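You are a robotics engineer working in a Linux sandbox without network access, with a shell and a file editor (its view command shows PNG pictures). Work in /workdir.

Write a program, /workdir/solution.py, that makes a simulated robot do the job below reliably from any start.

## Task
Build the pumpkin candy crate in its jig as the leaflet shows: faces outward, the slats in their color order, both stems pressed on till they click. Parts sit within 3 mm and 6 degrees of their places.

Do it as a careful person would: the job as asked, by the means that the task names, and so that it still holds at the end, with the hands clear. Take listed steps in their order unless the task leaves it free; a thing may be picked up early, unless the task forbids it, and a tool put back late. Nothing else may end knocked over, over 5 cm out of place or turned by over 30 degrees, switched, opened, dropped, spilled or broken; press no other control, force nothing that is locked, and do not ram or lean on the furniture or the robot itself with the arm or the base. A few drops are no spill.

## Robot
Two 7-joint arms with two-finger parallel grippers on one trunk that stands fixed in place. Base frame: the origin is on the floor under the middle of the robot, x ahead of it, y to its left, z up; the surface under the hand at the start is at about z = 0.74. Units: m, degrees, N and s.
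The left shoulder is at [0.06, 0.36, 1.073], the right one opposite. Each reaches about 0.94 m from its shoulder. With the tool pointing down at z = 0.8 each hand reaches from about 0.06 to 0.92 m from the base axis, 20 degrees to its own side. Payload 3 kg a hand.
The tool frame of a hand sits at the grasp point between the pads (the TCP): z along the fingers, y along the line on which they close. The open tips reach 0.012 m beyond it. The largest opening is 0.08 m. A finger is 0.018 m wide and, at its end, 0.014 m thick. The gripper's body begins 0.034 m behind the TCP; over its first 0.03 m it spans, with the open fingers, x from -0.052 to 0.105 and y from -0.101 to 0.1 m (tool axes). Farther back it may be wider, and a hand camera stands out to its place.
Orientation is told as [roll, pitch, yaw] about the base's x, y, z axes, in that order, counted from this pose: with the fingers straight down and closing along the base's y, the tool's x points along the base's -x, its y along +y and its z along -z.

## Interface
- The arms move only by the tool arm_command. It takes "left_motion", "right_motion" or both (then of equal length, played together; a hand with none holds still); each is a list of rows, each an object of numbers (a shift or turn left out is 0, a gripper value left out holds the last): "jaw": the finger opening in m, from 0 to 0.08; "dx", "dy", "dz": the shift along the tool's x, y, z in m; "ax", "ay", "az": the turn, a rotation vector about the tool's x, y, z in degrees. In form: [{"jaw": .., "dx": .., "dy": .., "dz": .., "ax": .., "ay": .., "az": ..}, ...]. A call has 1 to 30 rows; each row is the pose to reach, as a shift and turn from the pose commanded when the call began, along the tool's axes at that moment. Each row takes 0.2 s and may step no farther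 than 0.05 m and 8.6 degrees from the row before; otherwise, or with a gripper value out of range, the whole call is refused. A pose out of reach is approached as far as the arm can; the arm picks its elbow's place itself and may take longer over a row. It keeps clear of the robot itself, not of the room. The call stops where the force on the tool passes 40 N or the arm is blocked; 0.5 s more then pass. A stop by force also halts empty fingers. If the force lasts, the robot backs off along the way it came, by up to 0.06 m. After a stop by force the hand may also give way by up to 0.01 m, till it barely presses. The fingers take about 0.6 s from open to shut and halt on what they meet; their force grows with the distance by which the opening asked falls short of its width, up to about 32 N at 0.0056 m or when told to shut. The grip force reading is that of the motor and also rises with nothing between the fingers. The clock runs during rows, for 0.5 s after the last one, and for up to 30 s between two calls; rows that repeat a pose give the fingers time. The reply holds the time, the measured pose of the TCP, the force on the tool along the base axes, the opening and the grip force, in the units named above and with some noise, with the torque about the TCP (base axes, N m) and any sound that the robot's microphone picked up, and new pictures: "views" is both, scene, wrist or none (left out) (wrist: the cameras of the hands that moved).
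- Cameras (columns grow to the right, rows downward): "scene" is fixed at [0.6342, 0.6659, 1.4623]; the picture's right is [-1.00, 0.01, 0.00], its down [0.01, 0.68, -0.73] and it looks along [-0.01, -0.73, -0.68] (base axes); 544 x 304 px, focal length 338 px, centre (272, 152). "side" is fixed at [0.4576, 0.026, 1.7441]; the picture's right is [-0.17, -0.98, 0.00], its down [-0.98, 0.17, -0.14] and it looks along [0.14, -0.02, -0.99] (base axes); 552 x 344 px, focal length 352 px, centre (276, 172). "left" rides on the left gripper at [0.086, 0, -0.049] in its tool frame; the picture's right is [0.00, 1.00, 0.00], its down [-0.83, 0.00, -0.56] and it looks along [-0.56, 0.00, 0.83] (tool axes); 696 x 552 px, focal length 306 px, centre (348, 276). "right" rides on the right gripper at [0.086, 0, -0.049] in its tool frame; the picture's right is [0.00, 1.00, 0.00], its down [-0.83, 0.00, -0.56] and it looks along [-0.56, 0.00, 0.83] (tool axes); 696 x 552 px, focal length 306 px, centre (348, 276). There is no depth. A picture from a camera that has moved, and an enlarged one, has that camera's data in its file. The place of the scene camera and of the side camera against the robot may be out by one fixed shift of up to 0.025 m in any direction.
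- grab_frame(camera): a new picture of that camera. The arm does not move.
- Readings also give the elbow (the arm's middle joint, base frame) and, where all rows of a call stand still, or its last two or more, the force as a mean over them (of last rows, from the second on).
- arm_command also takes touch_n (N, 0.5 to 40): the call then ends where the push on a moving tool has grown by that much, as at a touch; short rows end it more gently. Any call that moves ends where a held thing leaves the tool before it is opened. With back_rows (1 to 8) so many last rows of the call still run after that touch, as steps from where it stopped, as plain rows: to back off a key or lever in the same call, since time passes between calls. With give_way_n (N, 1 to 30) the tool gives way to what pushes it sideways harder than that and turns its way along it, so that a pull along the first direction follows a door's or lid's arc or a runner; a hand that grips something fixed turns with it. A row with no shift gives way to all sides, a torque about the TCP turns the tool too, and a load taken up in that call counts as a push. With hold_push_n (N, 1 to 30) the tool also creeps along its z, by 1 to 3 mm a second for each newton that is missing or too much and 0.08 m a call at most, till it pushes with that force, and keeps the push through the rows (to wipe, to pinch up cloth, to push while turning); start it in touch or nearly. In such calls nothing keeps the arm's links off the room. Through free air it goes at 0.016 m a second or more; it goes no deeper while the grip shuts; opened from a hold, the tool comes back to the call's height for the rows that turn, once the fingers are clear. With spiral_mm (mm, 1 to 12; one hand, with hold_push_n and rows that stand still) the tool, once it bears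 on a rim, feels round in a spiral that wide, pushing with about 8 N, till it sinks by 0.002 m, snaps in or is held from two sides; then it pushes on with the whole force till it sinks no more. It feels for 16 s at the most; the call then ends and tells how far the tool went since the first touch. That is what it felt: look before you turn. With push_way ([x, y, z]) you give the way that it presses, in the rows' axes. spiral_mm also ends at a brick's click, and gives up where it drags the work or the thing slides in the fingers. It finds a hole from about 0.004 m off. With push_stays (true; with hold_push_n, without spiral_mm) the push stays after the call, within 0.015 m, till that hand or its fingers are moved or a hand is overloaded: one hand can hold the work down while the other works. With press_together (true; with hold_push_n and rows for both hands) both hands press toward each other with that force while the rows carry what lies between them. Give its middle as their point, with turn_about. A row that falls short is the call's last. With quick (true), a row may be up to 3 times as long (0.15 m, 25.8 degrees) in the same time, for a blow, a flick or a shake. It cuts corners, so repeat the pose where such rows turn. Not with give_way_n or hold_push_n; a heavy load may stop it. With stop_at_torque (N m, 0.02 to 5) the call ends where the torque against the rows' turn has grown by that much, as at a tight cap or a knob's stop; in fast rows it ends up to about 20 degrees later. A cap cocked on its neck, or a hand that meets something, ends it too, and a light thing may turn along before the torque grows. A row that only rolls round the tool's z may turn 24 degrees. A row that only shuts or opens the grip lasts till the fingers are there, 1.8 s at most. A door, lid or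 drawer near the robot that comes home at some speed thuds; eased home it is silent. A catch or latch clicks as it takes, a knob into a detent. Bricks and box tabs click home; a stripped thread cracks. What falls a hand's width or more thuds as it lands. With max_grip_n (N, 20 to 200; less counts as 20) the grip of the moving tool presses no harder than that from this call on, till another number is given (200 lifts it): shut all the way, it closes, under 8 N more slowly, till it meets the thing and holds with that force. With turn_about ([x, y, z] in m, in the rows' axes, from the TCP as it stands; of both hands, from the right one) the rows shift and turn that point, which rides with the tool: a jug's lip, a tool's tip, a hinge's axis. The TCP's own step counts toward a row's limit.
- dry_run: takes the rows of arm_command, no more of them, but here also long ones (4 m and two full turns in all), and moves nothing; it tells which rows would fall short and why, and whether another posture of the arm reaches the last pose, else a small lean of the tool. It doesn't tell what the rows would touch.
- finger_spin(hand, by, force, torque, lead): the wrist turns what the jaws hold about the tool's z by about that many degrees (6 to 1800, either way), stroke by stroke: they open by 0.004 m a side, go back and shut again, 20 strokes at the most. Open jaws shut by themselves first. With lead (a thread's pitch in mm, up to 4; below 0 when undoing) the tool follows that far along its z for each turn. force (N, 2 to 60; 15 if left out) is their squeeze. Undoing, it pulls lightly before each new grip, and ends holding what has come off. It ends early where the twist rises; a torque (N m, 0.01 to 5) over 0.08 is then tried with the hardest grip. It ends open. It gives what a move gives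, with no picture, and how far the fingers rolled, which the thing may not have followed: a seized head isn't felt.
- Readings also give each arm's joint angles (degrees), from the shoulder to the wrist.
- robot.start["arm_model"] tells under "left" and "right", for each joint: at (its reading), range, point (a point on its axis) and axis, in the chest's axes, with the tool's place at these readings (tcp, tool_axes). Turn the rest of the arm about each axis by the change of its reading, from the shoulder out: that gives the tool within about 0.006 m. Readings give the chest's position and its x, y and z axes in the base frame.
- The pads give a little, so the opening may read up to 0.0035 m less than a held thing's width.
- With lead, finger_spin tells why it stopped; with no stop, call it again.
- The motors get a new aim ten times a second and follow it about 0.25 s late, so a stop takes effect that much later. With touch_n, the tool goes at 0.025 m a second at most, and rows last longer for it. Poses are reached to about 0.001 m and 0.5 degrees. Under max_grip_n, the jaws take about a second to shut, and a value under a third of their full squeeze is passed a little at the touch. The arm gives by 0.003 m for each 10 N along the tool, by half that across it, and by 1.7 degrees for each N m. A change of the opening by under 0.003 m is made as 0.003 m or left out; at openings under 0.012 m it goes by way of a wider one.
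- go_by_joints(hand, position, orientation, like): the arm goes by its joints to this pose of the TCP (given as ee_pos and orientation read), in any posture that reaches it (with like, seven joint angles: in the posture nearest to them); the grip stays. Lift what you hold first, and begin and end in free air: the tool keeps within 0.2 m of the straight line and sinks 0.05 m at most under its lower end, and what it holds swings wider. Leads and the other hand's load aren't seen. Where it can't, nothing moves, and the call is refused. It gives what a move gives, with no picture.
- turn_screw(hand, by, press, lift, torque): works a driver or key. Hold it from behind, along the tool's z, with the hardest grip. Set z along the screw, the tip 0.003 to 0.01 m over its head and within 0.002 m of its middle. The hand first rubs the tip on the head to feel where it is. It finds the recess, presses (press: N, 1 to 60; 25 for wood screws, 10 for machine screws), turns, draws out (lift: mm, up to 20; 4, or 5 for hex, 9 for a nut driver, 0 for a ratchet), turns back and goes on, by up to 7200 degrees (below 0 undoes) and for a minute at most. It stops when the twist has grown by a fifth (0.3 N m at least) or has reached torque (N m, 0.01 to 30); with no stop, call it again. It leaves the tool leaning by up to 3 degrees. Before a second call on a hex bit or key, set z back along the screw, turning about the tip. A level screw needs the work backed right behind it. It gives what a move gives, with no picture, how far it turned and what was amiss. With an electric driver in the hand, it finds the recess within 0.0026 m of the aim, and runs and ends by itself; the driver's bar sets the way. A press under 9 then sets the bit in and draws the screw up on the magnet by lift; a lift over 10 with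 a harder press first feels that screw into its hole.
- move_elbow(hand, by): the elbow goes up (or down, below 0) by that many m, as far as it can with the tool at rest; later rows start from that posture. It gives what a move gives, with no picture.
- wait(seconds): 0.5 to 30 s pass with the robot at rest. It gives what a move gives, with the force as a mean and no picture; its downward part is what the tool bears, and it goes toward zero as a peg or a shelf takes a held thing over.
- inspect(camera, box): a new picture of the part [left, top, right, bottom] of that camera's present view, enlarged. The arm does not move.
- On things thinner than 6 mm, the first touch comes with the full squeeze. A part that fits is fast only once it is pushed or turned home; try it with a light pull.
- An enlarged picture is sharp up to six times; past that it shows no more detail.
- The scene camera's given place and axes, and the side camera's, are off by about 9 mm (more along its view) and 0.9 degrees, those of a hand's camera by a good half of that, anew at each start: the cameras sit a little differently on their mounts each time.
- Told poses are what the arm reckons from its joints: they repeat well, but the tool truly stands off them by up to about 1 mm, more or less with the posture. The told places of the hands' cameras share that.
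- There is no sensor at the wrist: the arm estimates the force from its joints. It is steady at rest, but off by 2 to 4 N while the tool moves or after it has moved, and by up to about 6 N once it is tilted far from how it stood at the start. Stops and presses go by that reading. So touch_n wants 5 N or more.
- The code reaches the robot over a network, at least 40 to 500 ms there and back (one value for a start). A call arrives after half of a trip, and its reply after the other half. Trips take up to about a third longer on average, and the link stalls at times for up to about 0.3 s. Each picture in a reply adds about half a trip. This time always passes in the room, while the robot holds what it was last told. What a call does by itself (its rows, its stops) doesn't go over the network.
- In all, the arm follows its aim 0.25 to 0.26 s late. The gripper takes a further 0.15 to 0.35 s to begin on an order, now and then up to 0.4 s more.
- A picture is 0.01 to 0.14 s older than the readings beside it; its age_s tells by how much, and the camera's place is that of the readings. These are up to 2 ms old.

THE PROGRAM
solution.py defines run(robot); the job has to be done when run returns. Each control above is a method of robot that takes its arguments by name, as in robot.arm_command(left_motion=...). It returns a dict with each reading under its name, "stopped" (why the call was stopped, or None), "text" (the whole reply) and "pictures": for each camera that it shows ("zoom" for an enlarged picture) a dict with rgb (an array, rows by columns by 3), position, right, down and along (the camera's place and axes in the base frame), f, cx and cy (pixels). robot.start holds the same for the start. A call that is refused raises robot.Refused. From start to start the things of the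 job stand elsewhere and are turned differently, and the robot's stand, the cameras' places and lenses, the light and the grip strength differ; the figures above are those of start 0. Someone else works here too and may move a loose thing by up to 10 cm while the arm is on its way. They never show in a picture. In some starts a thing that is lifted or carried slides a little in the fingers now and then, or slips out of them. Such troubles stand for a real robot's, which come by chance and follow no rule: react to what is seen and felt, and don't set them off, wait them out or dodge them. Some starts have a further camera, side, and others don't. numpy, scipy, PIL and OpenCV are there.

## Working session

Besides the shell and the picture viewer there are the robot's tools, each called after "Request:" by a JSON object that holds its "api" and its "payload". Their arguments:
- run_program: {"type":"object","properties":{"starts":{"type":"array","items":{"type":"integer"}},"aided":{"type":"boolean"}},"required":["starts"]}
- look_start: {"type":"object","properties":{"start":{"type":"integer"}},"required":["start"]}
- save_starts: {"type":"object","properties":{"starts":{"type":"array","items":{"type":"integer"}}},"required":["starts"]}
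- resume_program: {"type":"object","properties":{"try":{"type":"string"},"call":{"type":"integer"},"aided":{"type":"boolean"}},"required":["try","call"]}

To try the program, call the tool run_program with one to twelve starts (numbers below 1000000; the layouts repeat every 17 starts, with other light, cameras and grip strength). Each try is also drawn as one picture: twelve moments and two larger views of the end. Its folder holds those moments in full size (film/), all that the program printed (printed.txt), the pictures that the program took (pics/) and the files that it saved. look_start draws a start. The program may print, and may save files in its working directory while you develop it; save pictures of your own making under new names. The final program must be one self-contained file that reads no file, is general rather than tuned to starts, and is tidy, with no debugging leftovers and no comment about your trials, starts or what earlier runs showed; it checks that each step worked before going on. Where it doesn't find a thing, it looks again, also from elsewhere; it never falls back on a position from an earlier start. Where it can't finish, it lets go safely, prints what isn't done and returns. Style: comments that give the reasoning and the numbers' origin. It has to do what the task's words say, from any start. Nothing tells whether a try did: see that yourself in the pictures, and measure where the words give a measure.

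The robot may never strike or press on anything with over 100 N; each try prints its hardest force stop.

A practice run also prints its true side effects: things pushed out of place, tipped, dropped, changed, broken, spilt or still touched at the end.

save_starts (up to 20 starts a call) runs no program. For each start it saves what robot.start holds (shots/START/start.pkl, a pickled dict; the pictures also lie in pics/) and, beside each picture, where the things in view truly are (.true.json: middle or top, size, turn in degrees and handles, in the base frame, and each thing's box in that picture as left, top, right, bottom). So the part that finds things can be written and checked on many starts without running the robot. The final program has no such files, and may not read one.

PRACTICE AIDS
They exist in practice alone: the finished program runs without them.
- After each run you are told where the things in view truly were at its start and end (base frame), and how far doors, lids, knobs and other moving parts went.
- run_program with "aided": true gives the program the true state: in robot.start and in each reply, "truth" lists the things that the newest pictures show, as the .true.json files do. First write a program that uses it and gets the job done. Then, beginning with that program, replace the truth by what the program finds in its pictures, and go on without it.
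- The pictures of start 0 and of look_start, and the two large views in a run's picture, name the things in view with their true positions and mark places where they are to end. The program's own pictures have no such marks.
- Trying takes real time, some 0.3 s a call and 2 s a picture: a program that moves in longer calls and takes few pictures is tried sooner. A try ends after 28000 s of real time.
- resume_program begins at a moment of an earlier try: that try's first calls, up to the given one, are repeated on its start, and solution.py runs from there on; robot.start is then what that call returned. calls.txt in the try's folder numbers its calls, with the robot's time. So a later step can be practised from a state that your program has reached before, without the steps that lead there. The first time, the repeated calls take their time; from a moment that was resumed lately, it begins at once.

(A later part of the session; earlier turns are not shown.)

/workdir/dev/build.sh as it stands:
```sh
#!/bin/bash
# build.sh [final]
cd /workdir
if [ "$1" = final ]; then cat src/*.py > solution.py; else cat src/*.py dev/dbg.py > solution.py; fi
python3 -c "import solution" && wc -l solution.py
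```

```bash
cd /workdir && cat src/e_plan.py; cat dev/dbg.py; cat dev/brief.sh; cat dev/ed.py
```

```text
# ---------------------------------------------------------------- choosing a hand and a grip

@dataclass(eq=False)
class Seat:
    """Where a part belongs, and some heights above that."""
    where: callable
    clear: float  # from here up it is free of everything
    entry: float  # here it begins to mate
    drops: tuple = (0,)  # here it may be let go, if the hand has no room to follow it all the way
    cost: float = 0.0
    turns: list = None  # in which the part may sit there, if not in all of its own


@dataclass
class Plan:
    """A hand that takes a part at its starting pose, and may bring it to a seat."""
    arm: Arm
    grip: Grip
    start: np.ndarray
    cost: float
    seat: Seat = None
    turn: np.ndarray = None
    drop: float = 0.0

    def goal(self, height=0.0):
        return raised(self.seat.where() @ self.turn, height)


def strain(arm, T):
    """A cost for working at T: near full stretch, near the last joint's stops or leaning far, the arm is less exact."""
    if T[2, 2] > -0.3:
        return np.inf
    slack, turned = min(arm.slack(T), arm.slack(raised(T, 90))), arm.lean_and_yaw(T)[2]
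    if slack < 2 or turned > 155:
        return np.inf
    return 0.25 * max(0, 30 - slack) + 0.05 * max(0, turned - 110) + 25 * max(0, T[2, 2] + 0.65)


def meeting(giver, held, taken, swing):
    """The pose for a part between two hands with these grips: before the robot, each hand leaning to its own side."""
    a, b = held[:3, 2], taken[:3, 2]
    down = a + b + 1e-6
    across = put(taken, (0, 0, -200)) - put(held, (0, 0, -200))  # from wrist to wrist
    ahead = np.cross(down, across) * -giver.sign + 1e-6
    axes = np.array([ahead, np.cross(ahead, down), -down])
    T = np.eye(4)
    T[:3, :3] = axes / np.linalg.norm(axes, axis=1, keepdims=True)
    return pose(*put(giver.stand.T, (-170, 0, 150)), yaw=swing) @ T @ pose(*-(held + taken)[:3, 3] / 2)


class Planner:
    """Finds the cheapest way to move one part among the given bodies. The costs only rank the ways."""

    def __init__(self, part, bodies, gap=Grip.gap):
        self.part, self.bodies = part, bodies
        self.grips = [replace(grip, T=turn @ grip.T, gap=gap) for grip, turn in product(part.kind.grips, part.kind.turns)]

    def worth_trying(self, T):
        """A round part can always be met level from its sides. What has failed once is not tried again."""
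        level = self.part.kind.axis is None or abs(T[2, 1]) < 0.04
        return level and not any((apart(T, failed) < (8, 20)).all() for failed in self.part.failed)

    def crowding(self, grip, T):
        """A cost for the lack of room for a hand that takes or leaves the part at T."""
        ghost, bodies, gap = Body(np.eye(4)), self.bodies + [Body(T, self.part.shape)], 5
        moving = hand(ghost, grip.opening)
        for distance in (0, 15, 35, 60, 90):
            ghost.T = backed(T @ grip.T, distance)
            gap = clearance(moving, bodies, gap)
            if gap <= 0:
                return np.inf
        return 1.5 * (5 - gap)

    def takings(self, arms):
        """The plans that only take the part from where it is."""
        grips = [grip for grip in self.grips if self.worth_trying(self.part.world @ grip.T)]
        return [Plan(arm, grip, self.part.world, cost) for arm, grip in product(arms, grips)
                if (cost := grip.cost + strain(arm, self.part.world @ grip.T)) < np.inf]

    def placings(self, plan, seats):
        """The plans that carry this one on to a seat."""
        arm, here = plan.arm, plan.start @ plan.grip.T
        seats = [seat for seat in seats if plan.grip.true or not seat.entry]
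        for seat, turn in [(seat, turn) for seat in seats for turn in seat.turns or self.part.kind.turns]:
            there = seat.where() @ turn @ plan.grip.T
            if (cost := plan.cost + seat.cost + strain(arm, there)) < np.inf:
                spin = abs(arm.lean_and_yaw(here)[1] - arm.lean_and_yaw(there)[1])
                cost += 0.03 * spin + 0.003 * apart(here, there)[0]
                yield from (replace(plan, cost=cost + 0.75 * drop, seat=seat, turn=turn, drop=drop) for drop in seat.drops)

    def cheapest(self, plans, seats, room):
        """The best of the plans, carried on to one of the seats if any are given, once room and reach are checked.

        room gives the cost of taking the part by a plan.
        """
        best, limit, known = None, np.inf, {}
        ways = [(way, plan) for plan in plans for way in ([plan] if seats is None else self.placings(plan, seats))]
        for way, plan in sorted(ways, key=lambda pair: pair[0].cost):
            if way.cost >= limit:
                break
            if id(plan) not in known:
                known[id(plan)] = room(plan)
            here = way.start @ way.grip.T
            cost, poses = way.cost + known[id(plan)], [] if way.arm.load else [backed(here, 60), here, raised(here, 40)]
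            if cost < limit and seats:
                cost += self.crowding(way.grip, way.goal(way.drop))
                poses += [way.goal(height) @ way.grip.T for height in (way.seat.clear + 15, way.drop)]
            if cost < limit and way.arm.reaches(*poses):
                best, limit = replace(way, cost=cost), cost
        return best

    def fetch(self, arms, seats=None):
        """The plan to take the part from where it lies."""
        return self.cheapest(self.takings(arms), seats, lambda plan: self.crowding(plan.grip, plan.start))

    def place(self, arm, seats):
        """The plan for the hand that holds the part, as it really sits in the fingers."""
        held = replace(arm.grip, T=inv(self.part.T))
        return self.cheapest([Plan(arm, held, self.part.world, 0)], seats, lambda plan: 0)

    def relay(self, giver, taker, seats=None):
        """The plan for the other hand to take the part over in the air."""
        held, plans = inv(self.part.T), []
        for grip, swing in product(self.grips, (0, -35, 35)):
            T = meeting(giver, held, grip.T, swing)
            if (cost := grip.cost + abs(swing) / 10 + strain(giver, T @ held) + strain(taker, T @ grip.T)) < np.inf:
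                plans.append(Plan(taker, grip, T, cost))

        def room(plan):
            given, taken = plan.start @ held, plan.start @ plan.grip.T
            gap = 20
            for A, B in [(given @ pose(z=-d), taken) for d in (0, 25, 50)] + [(given, backed(taken, d)) for d in (20, 40, 60)]:
                gap = clearance(hand(Body(A), giver.grip.opening), hand(Body(B), plan.grip.opening), gap)
                if gap < 5:
                    return np.inf
            return (20 - gap) / 3 + self.crowding(plan.grip, plan.start) if giver.reaches(given) else np.inf

        return self.cheapest(plans, seats, room)

    def pushers(self, way):
        """Poses for shut fingertips 4 mm behind the part, on the line through its middle."""
        middle, X = put(self.part.T, self.part.middle), put(self.part.T, self.part.shape.points)
        back = middle - 200 * way + 200 * way * min(1, self.part.meets(middle - 200 * way, [middle])[0])
        if abs(self.part.T[2, 0]) > 0.03 and self.part.kind.name in ('slat', 'dowel'):  # the line would leave a sloping rod early
            back = X[(X @ way).argmin()] if np.ptp(X @ way) > 100 else back
        foot = X[np.linalg.norm((X - back)[:, :2], axis=1) < 15, 2].min()
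        heading = np.degrees(np.arctan2(way[1], way[0]))
        for yaw, (roll, pitch) in product(range(0, 360, 90), ((0, 0), (0, -20), (0, 20), (20, 0), (-20, 0))):
            R = pose(roll=roll, pitch=pitch, yaw=heading) @ pose(yaw=yaw) @ DOWN
            tips = put(R, box(18, 31, (6, 12)))
            yield pose(*back[:2] - way[:2] * (4 + (tips @ way).max()), foot + 1.5 - tips[:, 2].min()) @ R

    def shove(self, arms):
        """A push that slides a hemmed-in part to where it can be taken: the arm, its pose before the push, and the shift."""
        part, start, best = self.part, self.part.T, (np.inf, None)
        X = put(start, part.shape.corners)

        def room(T):
            return clearance([Body(raised(T, 1.5), part.shape)], self.bodies, 1)

        for axis in np.vstack([start[:3, :3].T, -start[:3, :3].T]):
            way = axis * (1, 1, 0) / (np.hypot(*axis[:2]) + 1e-9)
            if abs(axis[2]) > 0.5 or np.ptp(X @ way) < np.ptp(X[:, 2]) + 2:  # it would topple or roll
                continue
            pushers = [(arm, T) for T, arm in product(self.pushers(way), arms) if self.crowding(Grip(inv(start) @ T, 0, gap=0), start) < np.inf]
            for distance in range(10, 131, 10):
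                end, shift = pose(*way * distance) @ start, pose(*way * (distance + 4))
                pushers = [(arm, T) for arm, T in pushers if strain(arm, T) + strain(arm, shift @ T) < np.inf
                           and clearance(hand(Body(shift @ T), 0), self.bodies, 1) > 0]
                if not pushers or room(end) < min(0, room(start)) - 0.3 or put(end, part.middle)[0] < -240:
                    break
                part.T = end
                plan = self.fetch(arms)
                part.T = start
                # If no push frees it at once, the longest one at least changes things.
                cost = plan.cost + distance / 15 if plan else 200 - distance
                arm, T = min(pushers, key=lambda pusher: strain(*pusher) + 20 * pusher[1][2, 2])
                if cost < best[0] and arm.reaches(T, shift @ T):
                    best = cost, (arm, T, shift)
        return best[1]




# ======== practice only ========
import time, pickle, traceback, warnings
warnings.filterwarnings('ignore', 'Gimbal')
_run, _fit, _support = run, fit, support
_n = [0]; _J = [None]; _t0 = time.process_time()
np.set_printoptions(precision=2, suppress=True, linewidth=200)
def _log(*a): print(f'[{time.process_time() - _t0:5.0f}]', *a)
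def _draw(view, bodies, scene):
    im = view.rgb.copy()
    for b in bodies:
        X, uv, n, w = view.outline(b, scene)
        for (u, v), k in zip(uv, w):
            cv2.circle(im, (int(u * 16), int(v * 16)), 10, (0, 255, 255) if k == 1 else (255, 0, 255), -1, cv2.LINE_AA, 4)
    return im
def _show(views, body, s):
    _n[0] += 1
    j = _J[0]; scene = j.scene()
    ims = [_draw(v, [body] + [b for b in j.landmarks() if b is not body], scene) for v in views[:4]]
    cv2.imwrite(f'v{_n[0]:03d}.jpg', np.hstack([cv2.resize(i, (696, 552)) for i in ims])[..., ::-1], [1, 88])
    _dump(f'v{_n[0]:03d}.pkl', views, body, scene)
    _log(f'  v{_n[0]:03d} sup {s:.2f}', getattr(body, 'name', ''), _six(body.world), 'bias', *[offset(np.eye(4), v.tool.T)[:3].round(1) for v in views[:2]])
def _name(b): return next(k for k, v in globals().items() if v is b.shape)
def _dump(path, views, body, scene):
    pickle.dump(dict(views=[dict(jpg=cv2.imencode('.jpg', v.rgb, [1, 97])[1], f=v.f, c=v.centre + .5, tool=v.tool.world, mount=v.mount.T, hands=[(_name(b), b.world) for b in v.hands]) for v in views],
                     scene=[(_name(b), b.world) for b in scene], tints=[b.tint for b in scene], body=scene.index(body) if body in scene else None), open(path, 'wb'))
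def _six(T): return np.r_[T[:3, 3], Rotation.from_matrix(T[:3, :3]).as_euler('xyz', degrees=True)].round(1).tolist()
def _wrap(cls, name, after=None, before=None):
    f = getattr(cls, name, None)
    if f is None: return
    def g(self, *a, **k):
        if before: before(self, *a, **k)
        r = f(self, *a, **k)
        if after: after(self, r, *a, **k)
        return r
    setattr(cls, name, g)
def _truth(j, name):
    r = j.robot.grab_frame(camera='scene')
    return [(put(j.stand.T, np.array(t['centre']) * 1000 - AHEAD).round(0).tolist(), t['yaw'], t['tilt']) for t in r.get('truth', []) if name in t['name']]
_wrap(Job, '__init__', lambda j, r, robot: _J.__setitem__(0, j))
def _cal(j, views):
    _log('kit', _six(pose(*AHEAD) @ inv(j.stand.T)), 'mounts', *[offset(MOUNT, a.mount.T) for a in j.arms], len(views), 'views; ends', [round(e.T[0, 0]) for e in j.ends])
    for k in range(0, len(views), 4): _show(views[k:k + 4], j.floor, support(views[k:k + 4], j.floor, j.scene()))
_wrap(Job, 'calibrate', _cal)
_wrap(Job, 'sort_slats', lambda j, r, v: _log('slats', [int(s.T[0, 3]) for s in j.slats]))
_wrap(Job, 'settle', lambda j, r, part, views, play: _show(views, part, r))
_P = [None]
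def _plan(j, part, p, tag='PLAN'):
    _P[0] = p
    g = p.goal(p.drop) @ p.grip.T if p.seat else p.start @ p.grip.T
    _log(f'call {_calls[0]}', tag, part.name, p.arm.side, 'cost', round(p.cost - (p.seat.cost if p.seat else 0), 1), 'drop', p.drop, 'w', round(p.grip.width), 'grip', _six(p.grip.T @ DOWN), 'from', _six(p.start @ p.grip.T @ DOWN), 'to', _six(g @ DOWN) if p.seat else None, 'slack', round(p.arm.slack(p.start @ p.grip.T)), round(p.arm.slack(g)))
_wrap(Job, 'pick', before=_plan)
_wrap(Job, 'hand_over', before=lambda j, part, p: _plan(j, part, p, 'HANDOVER'))
_wrap(Job, 'insert', before=lambda j, part, p: _plan(j, part, p, 'insert'))
_wrap(Job, 'push', before=lambda j, part, arm, T, s: _log(f'call {_calls[0]} PLAN PUSH', arm.side, _six(T @ DOWN), s[:3, 3].round().tolist()))
_wrap(Job, 'regroup', lambda j, r: _log('  regroup', _six(pose(*AHEAD) @ inv(j.stand.T))))
_wrap(Job, 'set_down', lambda j, r, arm: _log(f'call {_calls[0]} LAY', _six(arm.tool.world @ DOWN)))
def _held(j, r, part):
    plan = _P[0]
    if not plan.seat: return
    _log('    off seat', offset(np.eye(4), pose(*-plan.goal()[:3, 3]) @ part.world @ inv(plan.goal()) @ pose(*plan.goal()[:3, 3])).round(1), 'in hand', offset(np.eye(4), part.T @ plan.grip.T).round(1), 'w', round(plan.arm.opening, 1), 'F', plan.arm.force)
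_wrap(Job, 'measure_held', _held)
_wrap(Job, 'find', before=lambda j, part, *a: _log(f'call {_calls[0]} FIND', part.name), after=lambda j, r, part, *a: _log('  found', _six(part.world), 'axis', part.world[:3, 2]))
_wrap(Job, 'close_ups', lambda j, r, t, size: _log('  close-ups of', t.round(), len(r)))
_wrap(Job, 'press', before=lambda j, part: _log(f'call {_calls[0]} PRESS'))
_wrap(Arm, 'follow', lambda a, r, *x, **k: r and _log('   touch', a.side, a.force))
_calls = [0]
# drop bench: in aided tries only, the jaws open once somewhere on a part's first carry
BENCH = {}
_follow, _brng, _dropped = Arm.follow, [None], set()
def _bench_follow(a, poses, jaw=None, touch=None):
    p = a.load
    if p and 'truth' in a.robot.start and id(p) not in _dropped and len(poses) > 8 and not touch:
        _dropped.add(id(p))
        if _brng[0] is None: _brng[0] = np.random.default_rng(int(1e4 * sum(np.abs(a.robot.start['left_ee_pos']))) + BENCH.get('seed', 0))
        if _brng[0].random() < BENCH.get(p.name.replace(' ', '_'), BENCH.get(p.kind.name, 0)):
            k = max(2, int(len(poses) * _brng[0].random() ** 1.3))
            if k > 3: _follow(a, poses[:k - 3])
            m = a.rows(a.tool.world, (poses[max(0, k - 3):k + 1] + [poses[min(k, len(poses) - 1)]] * 8)[:8])
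            for r in m[a.side + '_motion'][1:]: r['jaw'] = min(.08, a.grip.width / 1000 + .03)
            a.note(a.robot.arm_command(**m)); a.note(a.robot.wait(seconds=1))
            _log(f'call {_calls[0]} BENCH DROP', p.name, 'at', _six(p.world), k, len(poses))
            p.lost = True; a.unload(); a.set_jaws(0)
            _log('   BENCH truth', _truth(_J[0], p.name.split()[0]))
            raise Trouble('it slipped from the fingers')
    return _follow(a, poses, jaw, touch)
Arm.follow = _bench_follow
def _found(j, r, part, *a):
    if 'truth' in j.robot.start:
        c = put(part.world, (part.shape.low + part.shape.high) / 2)
        t = _truth(j, part.name.split()[0])
        _log('  found centre', c.round(), 'truth', sorted(t, key=lambda t: np.linalg.norm(t[0] - c))[:1])
_wrap(Job, 'find', _found)
class _Robot:
    def __init__(s, r): s._r = r
    def __getattr__(s, k):
        v = getattr(s._r, k)
        if k in ('arm_command', 'inspect', 'grab_frame', 'dry_run', 'wait', 'go_by_joints', 'move_elbow'):
            def g(**kw):
                _calls[0] += 1
                r = v(**kw)
                if k == 'dry_run':
                    for key in r:
                        if 'fall short' in key: _log('   dry', key[:5], r[key][:170])
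                elif r.get('stopped') and 'as was asked' not in r['stopped']: _log('   STOP', r['stopped'][:120])
                if k in ('arm_command', 'go_by_joints', 'move_elbow'):
                    side = kw.get('hand') or ('left' if 'left_motion' in kw else 'right')
                    if k == 'go_by_joints': _log('      J', _calls[0], side, np.round(r[side + '_joint angles']).astype(int).tolist(), 'elbow', r[side + '_elbow'], 'at', r[side + '_ee_pos'], r[side + '_orientation'])
                if _calls[0] > BENCH.get('stop', 1e9): raise RuntimeError('enough')
                if r.get('heard'): _log('   HEARD', r['heard'])
                return r
            return g
        return v
_deliver = Job.deliver
def _bench_deliver(j, part, seats, take):
    try: _deliver(j, part, seats, take)
    except Trouble:
        if 'truth' not in j.robot.start or part in j.ends + j.slats[:4] or j.holder(part): raise
        _log('BENCH gives up on', part.name, _truth(j, part.name.split()[0])); j.park(*j.arms)
Job.deliver = _bench_deliver
_Tinit = Trouble.__init__
def _tr(self, *a):
    _Tinit(self, *a); _log(f'call {_calls[0]} TROUBLE', *a)
Trouble.__init__ = _tr
def run(robot):
    import sys, io
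    out = sys.stdout; sys.stdout = buf = io.StringIO()
    try:
        _run(_Robot(robot))
    except Exception:
        traceback.print_exc(file=buf)
    finally:
        sys.stdout = out
    text = buf.getvalue(); open('log.txt', 'w').write(text)
    keep = [l for l in text.splitlines() if 'TROUBLE' in l or 'Error' in l or 'Not ' in l or 'STOP' in l]
    print('placed', len(_J[0].placed), 'calls', _calls[0], 'cpu', round(time.process_time() - _t0), '|', ' | '.join(keep)[-400:])
#!/bin/bash
# brief.sh run_dir [cols] : the main events of a log
grep -E "PLAN|insert|FIND|found|TROUBLE|STOP|HEARD|PRESS|touch|Error|File|HAND|LAY|BENCH" /workdir/runs/$1/log.txt | cut -c9- | sed -E 's/([0-9])\.[0-9]+/\1/g; s/-0([],])/0\1/g; s/, /,/g; s/  +/ /g; s/^call //' | cut -c1-${2:-170}
A='src/a_geometry.py'; B='src/b_model.py'; C='src/c_vision.py'; D='src/d_arm.py'; P='src/e_plan.py'; F='src/f_job.py'; G='dev/dbg.py'
def sub(path, a, b, n=1):
    s=open(path).read(); assert a in s, (path,a); open(path,'w').write(s.replace(a,b,n))
def cut(path, a, b, new):
    s=open(path).read(); i=s.index(a); j=s.index(b,i); open(path,'w').write(s[:i]+new+s[j:])
```

```bash
cd /workdir && sed -n 1,270p src/f_job.py
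```

```text
# ---------------------------------------------------------------- the job

ARM_PLAY = (0.8, 0.8, 0.8, 0.1, 0.1, 0.1)  # the tool stands up to 1 mm off its told pose
MOUNT_PLAY = (3, 3, 6, 0.5, 0.5, 0.5)  # a hand camera's given place is off most along its view
GRIP_PLAY = (2.5, 0.4, 2.5, 0.5, 3, 0.5)  # a held part can slide and pivot between the pads, but hardly across them
SEAT_PLAY = (0.5, 0.5, 0.2, 0.2, 0.2, 0.5)  # the joints of the kit have about 0.5 mm to either side
SEEN, FOUND, SURE = 0.2, 0.3, 0.5  # levels of support
# Free spots before the jig for a stem, which is best laid with its top toward the robot.
LAY_BYS = [(pose(x, y, BOARD_Z, yaw=yaw) @ pose(10) @ LYING, abs(yaw) / 5)
           for (x, y), yaw in product(((-112, -80), (-112, 80), (-190, -85), (-190, 85)), range(-90, 91, 30))]


class Job:
    def __init__(self, robot):
        self.robot = robot
        self.stand = Body(np.eye(4))
        self.arms = self.left, self.right = [Arm(robot, side, self.stand) for side in ('left', 'right')]
        self.floor, self.board, self.rack, self.rests = (Body(np.eye(4), s) for s in (FLOOR, BOARD, RACK, RESTS))
        self.fixtures = [self.floor, self.board, self.rack, self.rests] + [Body(np.eye(4), s) for s in (CLEATS, RAILS, TABLE)]
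        # The board's slots fix where the parts wait; each one is looked at before it is taken.
        self.ends = [Part('end', pose(15, y, -2)) for y in (-190, -275)]
        self.dividers = [Part('divider', pose(-145, y, -2)) for y in (-190, -275)]
        self.slats = [Part('slat', pose(-175 + 42 * i, 235, -4, yaw=90)) for i in range(6)]
        self.dowel = Part('dowel', pose(-156, 0, -4, yaw=90))
        self.stems = [Part('stem', None) for _ in range(2)]
        self.parts = self.ends + self.dividers + self.slats + [self.dowel] + self.stems
        self.placed = []

    def other(self, arm):
        return self.right if arm is self.left else self.left

    def holder(self, part):
        return next((arm for arm in self.arms if arm.load is part), None)

    def scene(self, *without):
        return self.fixtures + [part for part in self.parts if not part.lost and part not in without]

    def obstacles(self, arm):
        return self.scene(arm.load) + self.other(arm).hand()

    def travel(self, arm, goal, jaw=None):
        arm.tool.T = np.eye(4)
        arm.travel(goal, self.obstacles(arm), jaw)

    def park(self, *arms):
        """Takes the hands out of each other's way, the higher one first."""
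        for arm in sorted(arms, key=lambda arm: -arm.tool.world[2, 3]):
            post = aimed((-50, 40 * arm.sign, 0), -60 * arm.sign, 45, 600)
            if apart(arm.tool.world, post)[0] > 10:
                self.travel(arm, post)
            arm.straighten()

    # ------------------------------------------------------------ looking

    def picture(self, arm, points):
        arm.tool.T = np.eye(4)
        return arm.picture(points, arm.hand()[:3] + self.other(arm).hand())

    def watch(self, arm, target, stations, screens=()):
        """Takes the camera to the first (heading, slope, distance) from which the target is in plain view."""
        hands = self.other(arm).hand()
        for heading, slope, distance in stations:
            T = aimed(target, heading, slope, distance)
            eye, moving = put(T, MOUNT[:3, 3]), hand(Body(T), arm.opening)
            hidden = any(body.meets(eye, [target], 10)[0] < 1 for body in hands[2:]) or any(
                body.meets(eye, [target])[0] < 1 for body in screens)
            if (arm.slack(T) > 10 and not hidden and clearance(moving, hands, 60) >= 60
                    and clearance(moving, self.scene()) >= 30 and arm.reaches(T)):
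                self.travel(arm, T)
                return True
        return False

    def find_kit(self):
        """Finds the board anywhere in view by its colours: dark floor and slats, orange ends, pale wood."""
        swatches = [((95, 65, 50), product(range(-50, 51, 20), range(-95, 96, 19), [0])),
                    ((235, 190, 125), product((-125, -105, -85, 85, 100), range(-140, 141, 20), [BOARD_Z])),
                    ((200, 85, 20), product(range(-35, 66, 25), (-190, -275), (50, 75, 100))),
                    ((65, 65, 55), product(range(-175, 36, 42), range(175, 296, 30), [3]))]
        X, expected = map(np.array, zip(*[(p, np.log(np.add(c, 25))) for c, points in swatches for p in points]))
        expected -= expected.mean(0)
        for x, y in ((-250, 220), (-330, 330)):
            for arm in self.arms:
                arm.move(pose(x, y * arm.sign, 300) @ DOWN, step=40)
            views = [self.picture(arm, box(2000, 2000, 0)) for arm in self.arms]

            def match(poses):
                total = 0
                for view in views:
                    uv = view.pixels(spread(poses, X))
                    inside = view.within(uv)[..., None]
                    seen = sample(cv2.GaussianBlur(view.image, (0, 0), 1.5), uv) * inside
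                    seen -= seen.sum(1, keepdims=True) / inside.sum(1, keepdims=True).clip(1) * inside
                    total = total + (seen * expected).sum((1, 2)) / np.sqrt((seen ** 2).sum((1, 2)) + 5)
                return total

            guesses = nudge(RNG.uniform(-1, 1, (20000, 6)) * [200, 350, 0, 0, 0, 180])
            self.stand.T = inv(hunt(match, guesses, np.array([15, 15, 0, 0, 0, 6]), 7))
            free = {self.stand: (6, 6, 1, 0, 0, 1), **{arm.mount: MOUNT_PLAY for arm in self.arms}}
            fit(list(product(views, self.landmarks())), free, self.scene(), (16, 8, 0))
            if support(views, self.floor, self.scene()) > 0.3:
                return views
            self.stand.T = np.eye(4)
        raise Trouble('the kit is nowhere in view')

    def landmarks(self):
        """What stands still and has clear edges."""
        return [self.floor, self.board, self.rack] + [
            part for part in self.parts if part.parent is None and not part.lost and part.kind.name != 'stem']

    def survey(self):
        """Wide pictures of the board and the table round it, from all sides."""
        views = []
        for arm in self.arms:
            s = arm.sign
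            self.park(self.other(arm))
            for target, heading, slope in (((-60, 130 * s, 0), 0, 56), ((-30, 330 * s, 0), -20 * s, 70), ((-60, 200 * s, 0), -75 * s, 45),
                                           ((-60, 60 * s, 0), -25 * s, 35), ((-80, 60 * s, 0), 50 * s, 56)):
                if self.watch(arm, target, [(heading, slope, d) for d in (300, 350, 400)]):
                    views.append(self.picture(arm, box(2000, 2000, 0)))
        self.park(*self.arms)
        return views

    def calibrate(self):
        """Fits the kit's place and both cameras' mounts to pictures from all round; turned views tell them apart."""
        views = self.find_kit() + self.survey()
        free = {self.stand: (3, 3, 1.5, 0.1, 0.1, 0.5), **{arm.mount: MOUNT_PLAY for arm in self.arms}}
        fit(list(product(views, self.landmarks())), free, self.scene(), (10, 5))
        for end in self.ends:
            self.find_face(end, views)
        free.update({view.tool: np.multiply(ARM_PLAY, 0.5) for view in views})
        fit(list(product(views, self.landmarks())), free, self.scene(), (0, 0))
        return views

    def regroup(self):
        """Draws both hands back, and looks whether the board has been shifted: it only lies on the table."""
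        self.park(*self.arms)
        views, before = [self.picture(arm, box(400, 660, 0)) for arm in self.arms], self.stand.T
        fits = []
        for play, spans in (((0.01, 0.01, 0, 0, 0, 0), (0,)), ((6, 6, 0, 0, 0, 1), (16, 6, 0)), ((30, 30, 0, 0, 0, 3), (70, 25, 8, 0))):
            self.stand.T = before
            fit(list(product(views, self.landmarks())), {self.stand: play}, self.scene(), spans)
            fits.append((np.mean([support(views, body, self.scene()) for body in (self.board, self.rack)]) - 0.1 * bool(fits), self.stand.T))
        self.stand.T = max(fits, key=lambda fit: fit[0])[1]

    def colours(self, views, body, X):
        """The colours (as logarithms) of these points of the body, wherever they are seen."""
        X = put(body.world, X)
        return np.vstack([sample(view.image, view.pixels(X))[view.sees(X, self.scene(), body)] for view in views])

    def find_face(self, end, views):
        """Turns the end's model so that its +y is the side with the black eyes and mouth."""
        dark = []
        for y in (10, -10):
            red = self.colours(views, end, list(product(range(-38, 39, 2), [y], range(20, 93, 2))))[:, 0]
            # A face blackens about a quarter of this field, a back none of it; unseen counts as in between.
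            dark.append(np.mean(red < np.percentile(red, 70) - 0.6) if len(red) > 700 else 0.08)
        if abs(dark[0] - dark[1]) < 0.03:
            raise Trouble("an end's face cannot be told from its back")
        if dark[1] > dark[0]:
            end.T = end.T @ pose(yaw=180)

    def sort_slats(self, views):
        """Puts the slats in the leaflet's order: black, green, purple. Green less blue tells the three apart."""
        X = list(product(range(-70, 71, 5), (-3, 3), (3, 6, 9)))
        tint = {slat: np.median(self.colours(views, slat, X), axis=0) @ (0, 1, -1) for slat in self.slats}
        purple, black, green = np.reshape(sorted(self.slats, key=tint.get), (3, 2))
        if min(tint[black[0]] - tint[purple[1]], tint[green[0]] - tint[black[1]]) < 0.08:
            raise Trouble('the slats are not two each of three colours')
        self.slats = [*black, *green, *purple]
        for slat, colour in zip(self.slats, np.repeat(['black', 'green', 'purple'], 2)):
            slat.call(colour + ' slat')

    def frame(self, arm, points):
        """A picture of the points and what is round them, with the tool's true place fitted to the landmarks."""
        view = self.picture(arm, np.vstack([points + corner for corner in box(50, 50, 30)]))
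        with suppress(Trouble):  # with no landmark in view, the told pose has to do
            fit(list(product([view], self.landmarks())), {view.tool: ARM_PLAY}, self.scene(), (3,))
        return view

    def settle(self, part, views, play):
        """Fits the part to the views, looking farther afield only while the fit is poor. Gives its support."""
        scene, holder, fits = self.scene(), part.parent, []
        pivot = Body(np.eye(4), parent=holder) if holder else Body(pose(*put(part.world, part.middle)))
        part.ride_on(pivot)
        start, reach = pivot.T, max(play[:3])
        for scale, spans in ((1, (0, 0)), (1, (3 * reach, reach)), (3, (8 * reach, 3 * reach, reach))):
            pivot.T = start
            fit(list(product(views, [part])), {pivot: np.multiply(play, scale)}, scene, spans)
            fits.append((support(views, part, scene) - 0.02 * len(fits), pivot.T))
            if len(fits) > 1 and max(fit[0] for fit in fits) > SURE:
                break
        pivot.T = max(fits, key=lambda fit: fit[0])[1]
        free = {pivot: np.multiply(play, 0.5), **{view.tool: ARM_PLAY for view in views}}
        free.update({end: SEAT_PLAY for end in self.ends if end in self.placed and end is not part})
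        fit(list(product(views, [body for body in self.landmarks() if body is not part] + [part])), free, scene, (0, 0))
        part.ride_on(holder)
        return support(views, part, scene)

    def measure(self, part, arms, play):
        """Looks at the part where it should be. Tells whether it is there."""
        points = put(part.world, part.shape.corners)
        return self.settle(part, [self.frame(arm, points) for arm in arms], play) > SEEN

    def close_ups(self, target, size):
        """Up to four pictures of a spot, from well apart."""
        views = []
        for arm in sorted(self.arms, key=lambda arm: -arm.sign * target[1]):
            self.park(self.other(arm))
            for heading, slope in ((-70, 55), (0, 40), (0, 85), (70, 55), (-130, 60)):
                stations = [(heading * arm.sign + turn, slope + steeper, distance + size) for steeper in (0, 15, -15)
                            for distance in (150, 230) for turn in (0, -20, 20) if slope + steeper < 90]
                if len(views) < 4 and self.watch(arm, target, stations, self.scene()):
                    views.append(self.frame(arm, target + box(size, size, 0)))
            if len(views) > 2:
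                break
        return views

    def spots(self, part, views):
        """Places to look for the part: below where it was last, then where wide pictures show its tint."""
        if part.T is not None:
            yield put(part.world, part.middle) * (1, 1, 0)
        views, tried = views or self.survey(), []

        def allowed(poses):
            X = poses[:, :3, 3]
            fresh = [np.linalg.norm(X - spot, axis=1) > 25 for spot in tried]
            return (np.abs(X - (0, 0, 60)) < (330, 450, 90)).all(1) & np.all(fresh, axis=0)

        for _ in range(3):
            tried.append(put(track_down(part, views, self.scene(), allowed), part.middle))
            yield tried[-1]

    def recognise(self, part, views, spot, size):
        """The best support and pose for the part near the spot. Each try is turned 30 degrees from those before."""
        fits, tried = [(FOUND, None)], []

        def allowed(poses):
            fresh = [(poses[:, :3, :3] * T[:3, :3]).sum((1, 2)) < 1 + 2 * np.cos(np.radians(30)) for T in tried]
            return (np.linalg.norm(poses[:, :3, 3] - spot, axis=1) < size) & np.all(fresh, axis=0)

        while views and len(fits) <= (4 if part.kind.axis is None else 2) and fits[-1][0] < SURE:
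            part.T = track_down(part, views, self.scene(), allowed)
            tried += [part.T @ turn for turn in part.kind.turns]
            part.lost = False
            fits.append((self.settle(part, views, LOOSE_PLAY), part.T))
            part.lost = True
        return max(fits, key=lambda fit: fit[0])

    def find(self, part, views=None):
        """Finds a part that may lie anywhere and anyhow: by its tint from afar, then by its edges from near."""
        size = np.ptp(part.shape.corners, axis=0).max() + 30
        for spot in self.spots(part, views):
            near = self.close_ups(spot, size)
            best, part.T = self.recognise(part, near, spot, size)
            if part.T is not None:
                part.lost, part.play, seen = False, REST_PLAY, part.T
                # Shadows can bend the fit of a thin part, so its height and slope are taken from what it rests on.
                for _ in range(3):
                    part.rest(self.scene(part))
                if self.settle(part, near, REST_PLAY) < best - 0.06:
                    part.T, part.play = seen, LOOSE_PLAY
                if part in self.ends:
                    self.find_face(part, near)
                return part.level()
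        raise Trouble('it is nowhere to be seen')

    # ------------------------------------------------------------ moving a part

    def grasp(self, part, arm, grip):
        """Looks at the part once more from 60 mm off, and closes the fingers on it."""
```

```bash
cd /workdir && sed -n 271,530p src/f_job.py
```

```text
        giver = self.holder(part)
        self.travel(arm, backed(part.world @ grip.T, 60), grip.opening)
        if giver:
            self.measure_held(part)
        elif not self.measure(part, [arm], part.play):
            part.lost = True
            raise Trouble('it is not where it was')
        goal = part.world @ grip.T
        arm.move(backed(goal, 45))
        if arm.move(goal, step=5, touch=12):  # the tips may just have met what a thin part lies on
            arm.move(backed(arm.tool.world, 1.5))
        there = apart(arm.tool.world, goal)[0] < 4
        if there:
            arm.set_jaws(0)
        # A stem that is met at a slant turns between the pads, to as little as its girth.
        if not there or not min(grip.width, 22 if part in self.stems else np.inf) - 4 < arm.opening < grip.width + 4:
            self.let_go(arm, grip, 60)
            part.failed.append(goal)
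            part.lost = not giver
            raise Trouble('the fingers did not close on it')
        if giver:
            giver.unload()
        part.T, part.parent, arm.load, arm.grip = inv(grip.T), arm.tool, part, grip

    def pick(self, part, plan):
        self.grasp(part, plan.arm, plan.grip)
        plan.arm.move(raised(plan.arm.tool.world, 25), step=6)

    def let_go(self, arm, grip, distance):
        arm.unload()
        arm.set_jaws(grip.opening)
        arm.move(backed(arm.tool.world, distance), step=10)

    def hand_over(self, part, plan):
        giver = self.other(plan.arm)
        self.travel(giver, plan.start @ inv(part.T))
        self.grasp(part, plan.arm, plan.grip)
        giver.set_jaws(giver.grip.opening)
        giver.move(giver.tool.world @ pose(z=-70), step=10)
        self.park(giver)

    def push(self, part, arm, T, shift):
        self.travel(arm, raised(T, 40), 0)
        if not arm.move(T, step=4, touch=8):
            arm.move(shift @ T, step=4, touch=8)
            part.T = shift @ part.T
        arm.move(raised(pose(*-shift[:3, 3] * 0.04) @ arm.tool.world, 50), step=10)
        part.lost = True

    def patches(self, part, spots):
        """Seats at those of the (pose, cost) spots on the board that leave room round the part."""
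        others = [body for body in self.scene(part) if body.shape not in (BOARD, TABLE)]
        return [Seat(lambda T=T: T, 15, 0, cost=cost + (15 - gap) / 2, turns=[pose()])
                for T, cost in spots if (gap := clearance([Body(T, part.shape)], others, 15)) > 4]

    def set_down(self, arm):
        """Lays the held part on a free patch of the board. It may roll or tip there, so it has to be found again."""
        part, planner = arm.load, Planner(arm.load, self.scene(arm.load))
        X = put(part.world, part.shape.corners)
        as_it_hangs = [(pose(x, y, BOARD_Z, yaw=yaw) @ pose(*-X.mean(0)[:2], -X[:, 2].min()) @ part.world, 0)
                       for x, y, yaw in product((-180, -115, -50), range(-280, 281, 40), range(0, 360, 90))]
        plan = (part in self.stems and planner.place(arm, self.patches(part, LAY_BYS))
                or planner.place(arm, self.patches(part, as_it_hangs)))
        if not plan:
            raise Trouble('there is nowhere to lay it')
        self.travel(arm, plan.goal(20) @ plan.grip.T)
        arm.move(plan.goal(0.5) @ plan.grip.T, step=3, touch=8)
        self.let_go(arm, arm.grip, 60)
        part.lost = True

    def measure_held(self, part):
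        if not self.measure(part, self.arms, GRIP_PLAY):
            raise Trouble('it is not seen in the fingers')

    def line_up(self, part, plan, height):
        """Brings the part over its seat, till the cameras find it within the joint's play of 0.4 mm."""
        for tolerance in (0.4, 0.5, 0.6, 0.7, 0.8, 1.0):
            plan.arm.move(plan.goal(height) @ inv(part.T), step=6, touch=12)
            self.measure_held(part)
            miss = part.miss(plan.goal(height))
            if np.abs(miss[:, :2].mean(0)).max() < tolerance and np.abs(miss).max() < tolerance + 0.8:
                return
        raise Trouble('it will not line up')

    def lower(self, part, plan, height):
        """Moves the part straight up or down to so far above its seat, and tells whether it got there."""
        arm = plan.arm
        arm.move(raised(arm.tool.world, plan.goal(height)[2, 3] - part.world[2, 3]), step=4, touch=12)
        self.measure_held(part)
        return part.sits(plan.goal(max(height, 0)))

    def insert(self, part, plan):
        arm, seat, watcher = plan.arm, plan.seat, self.other(plan.arm)
        self.travel(arm, plan.goal(seat.clear + 15) @ inv(part.T))
        target = put(plan.goal(seat.entry), part.shape.corners.mean(0))
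        self.watch(watcher, target, [(-watcher.sign * heading, slope, distance) for distance in (320, 390)
                                     for slope in (35, 45) for heading in (50, 35, 65, 20, 80)])
        self.measure_held(part)
        if (apart(part.T, inv(plan.grip.T)) > (3, 4)).any() and Planner(part, self.scene(part)).crowding(
                replace(plan.grip, T=inv(part.T)), plan.goal(plan.drop)) == np.inf:
            raise Trouble('it has slid too far in the fingers')
        if seat.clear > seat.entry:
            self.line_up(part, plan, seat.clear + 4)
        for _ in range(4):
            self.line_up(part, plan, seat.entry + 3)
            # A long way down is begun with a short one: a part that has caught on a rim shows by lagging behind.
            if (seat.entry < 25 or self.lower(part, plan, seat.entry - 9)) and self.lower(part, plan, plan.drop or -1):
                self.let_go(arm, plan.grip, min(seat.clear + 30, 90))
                part.T = plan.goal()
                part.lost = not self.measure(part, self.arms, (0.6, 0.6, 2, 0.8, 0.8, 0.4))
                return
            self.lower(part, plan, seat.entry + 10)
        raise Trouble('it will not go in')

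    def carry_on(self, part, arm, seats):
        """Takes a held part one stage on: into a seat, or else to where it can be gripped anew."""
        planner, other = Planner(part, self.scene(part)), self.other(arm)
        plan = planner.place(arm, seats)
        if not plan and part not in self.stems:
            self.park(*self.arms)  # from here neither arm is in the way of the other's dry runs
            plan = planner.place(arm, seats) or planner.relay(arm, other, seats) or planner.relay(arm, other)
        if not plan:
            self.set_down(arm)
        elif plan.arm is arm:
            self.insert(part, plan)
        else:
            self.hand_over(part, plan)

    def take_for_seat(self, part, seats):
        """Picks the part up, unless it sits in a seat. Then that one is struck off, and this tells so."""
        for seat, turn in product(seats, part.kind.turns):
            if part.sits(seat.where() @ turn):
                self.placed.append(part)
                seats.remove(seat)
                return True
        goals = [seats] + [self.patches(part, LAY_BYS)] * (part in self.stems) + [None]
        planners = [Planner(part, self.scene(part), gap) for gap in (7, 3.5)]
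        if plan := next(filter(None, (planner.fetch(self.arms, goal) for goal, planner in product(goals, planners))), None):
            self.pick(part, plan)
        elif push := planners[1].shove(self.arms):
            self.push(part, *push)
        else:
            part.lost = True
            raise Trouble('no hand can get at it')

    def take_aside(self, stem, _):
        """Picks a stem up now if it would be harder to get at beside the finished crate. Tells if there is no need."""
        if stem.world[0, 3] < -95:  # there it is open to the robot's side
            return True
        now, later = (Planner(stem, bodies).fetch(self.arms, self.patches(stem, LAY_BYS))
                      for bodies in (self.scene(stem), self.fixtures + [Body(np.eye(4), CRATE)]))
        if not now or later and later.cost < now.cost + 3:
            return True
        self.pick(stem, now)

    def deliver(self, part, seats, take):
        """Goes on from whatever state the part is in, held, lost or lying, till there is no more need to take it."""
        troubles = in_a_row = 0
        for _ in range(20):
            try:
                if in_a_row:
                    self.regroup()
                if arm := self.holder(part):
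                    self.carry_on(part, arm, seats if in_a_row < 2 else [])  # a grip that has failed twice is changed
                else:
                    if part.lost:
                        self.find(part)
                    self.park(*self.arms)
                    if take(part, seats):
                        return
                in_a_row = 0
            except Trouble as trouble:
                print(f'Trouble with the {part.name}: {trouble}.')
                troubles, in_a_row = troubles + 1, in_a_row + 1
                if troubles == 7:
                    break
        raise Trouble(f'the {part.name} could not be put in place')

    def press(self, stem):
        """Presses the stem on with shut fingertips, harder each time, till it clicks."""
        top, scene = put(stem.world, (0, 0, 28 + 12)), self.scene(stem)
        options = [(strain(arm, T) + 0.01 * arm.lean_and_yaw(T)[2], arm, T) for arm in self.arms
                   for T in [pose(*top, yaw=yaw) @ DOWN for yaw in range(0, 360, 90)]]
        _, arm, T = min(options, key=lambda option: option[0])
        self.travel(arm, raised(T, 30), 0)
        self.measure(stem, [arm], SEAT_PLAY)
        clicks = arm.clicks
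        for push in (18, 27, 35):  # such fits take 5 to about 25 N
            arm.move(raised(T, 2))
            arm.move(raised(T, -26), step=1.5, touch=push)
            arm.move(raised(T, 20))
            if arm.clicks > clicks:
                return
        raise Trouble('a stem did not click')

    def between_ends(self, x, z):
        """The pose of a part that spans the two ends as they really stand, so far from their middles."""
        a, b = sorted((put(end.world, (x * end.world[0, 0], 0, 100)) for end in self.ends), key=lambda p: p[1])
        return pose(*(a + b)[:2] / 2, z, yaw=np.degrees(np.arctan2(*(b - a)[1::-1])))

    def steps(self):
        """The leaflet's steps: the parts of each, and their seats."""
        yield self.ends, [Seat(lambda s=s: pose(0, 82 * s, 0, yaw=90 - 90 * s), 15, 15) for s in (1, -1)]
        for level in range(3):
            z = 13 + 26 * level  # a slat's lower edge meets the grooves' lips at 106
            yield self.slats[2 * level:2 * level + 2], [
                Seat(lambda x=x, z=z: self.between_ends(x, z), 119 - z, 119 - z, (0, 4, 8)) for x in (48, -48)]
        # A divider has only 2.5 mm to either side as it passes the slats' top edges at 78.
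        yield self.dividers, [Seat(lambda y=y: pose(0, y, 0), 93, 15, (6, 8, 10)) for y in (24, -24)]
        yield [self.dowel], [Seat(lambda: self.between_ends(0, 104.5), 13.5, 13.5)]
        yield self.stems, [Seat(lambda end=end: end.world @ STEM_HOLE, 10, 10, (1.5, 3.5)) for end in self.ends]

    def build(self):
        views = self.calibrate()
        self.sort_slats(views)
        for stem in self.stems:
            try:
                self.find(stem, views)
            except Trouble:
                break  # it is looked for again once the rack is empty
        self.park(*self.arms)
        for parts, seats in self.steps():
            for part in parts:
                for stem in self.stems:
                    if part in self.ends and not stem.lost:
                        self.deliver(stem, [], self.take_aside)
                self.weigh(seats, [twin for twin in parts if twin is not part and twin not in self.placed], part)
                self.deliver(part, seats, self.take_for_seat)
                if part in self.stems:
                    self.press(part)
                print(f'The {part.name} is in place.')

    def weigh(self, seats, twins, part):
        """Gives each seat the cost of what taking it leaves for the part's twin."""
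        for seat, other in zip(seats, seats[::-1]):
            seat.cost = 0
            for twin in twins:
                plan = not twin.lost and Planner(twin, self.scene(twin, part)).fetch(self.arms, [replace(other, cost=0)])
                seat.cost = plan.cost if plan else 50


def run(robot):
    job = Job(robot)
    try:
        job.build()
    except (Trouble, robot.Refused) as trouble:
        print('Not finished:', trouble)
    for arm in job.arms:
        try:
            if arm.load:
                job.set_down(arm)
            job.park(arm)
        except (Trouble, robot.Refused) as trouble:
            print(f'The {arm.side} hand could not withdraw:', trouble)
```

```bash
cd /workdir && dev/build.sh
```

```text
1563 solution.py
```

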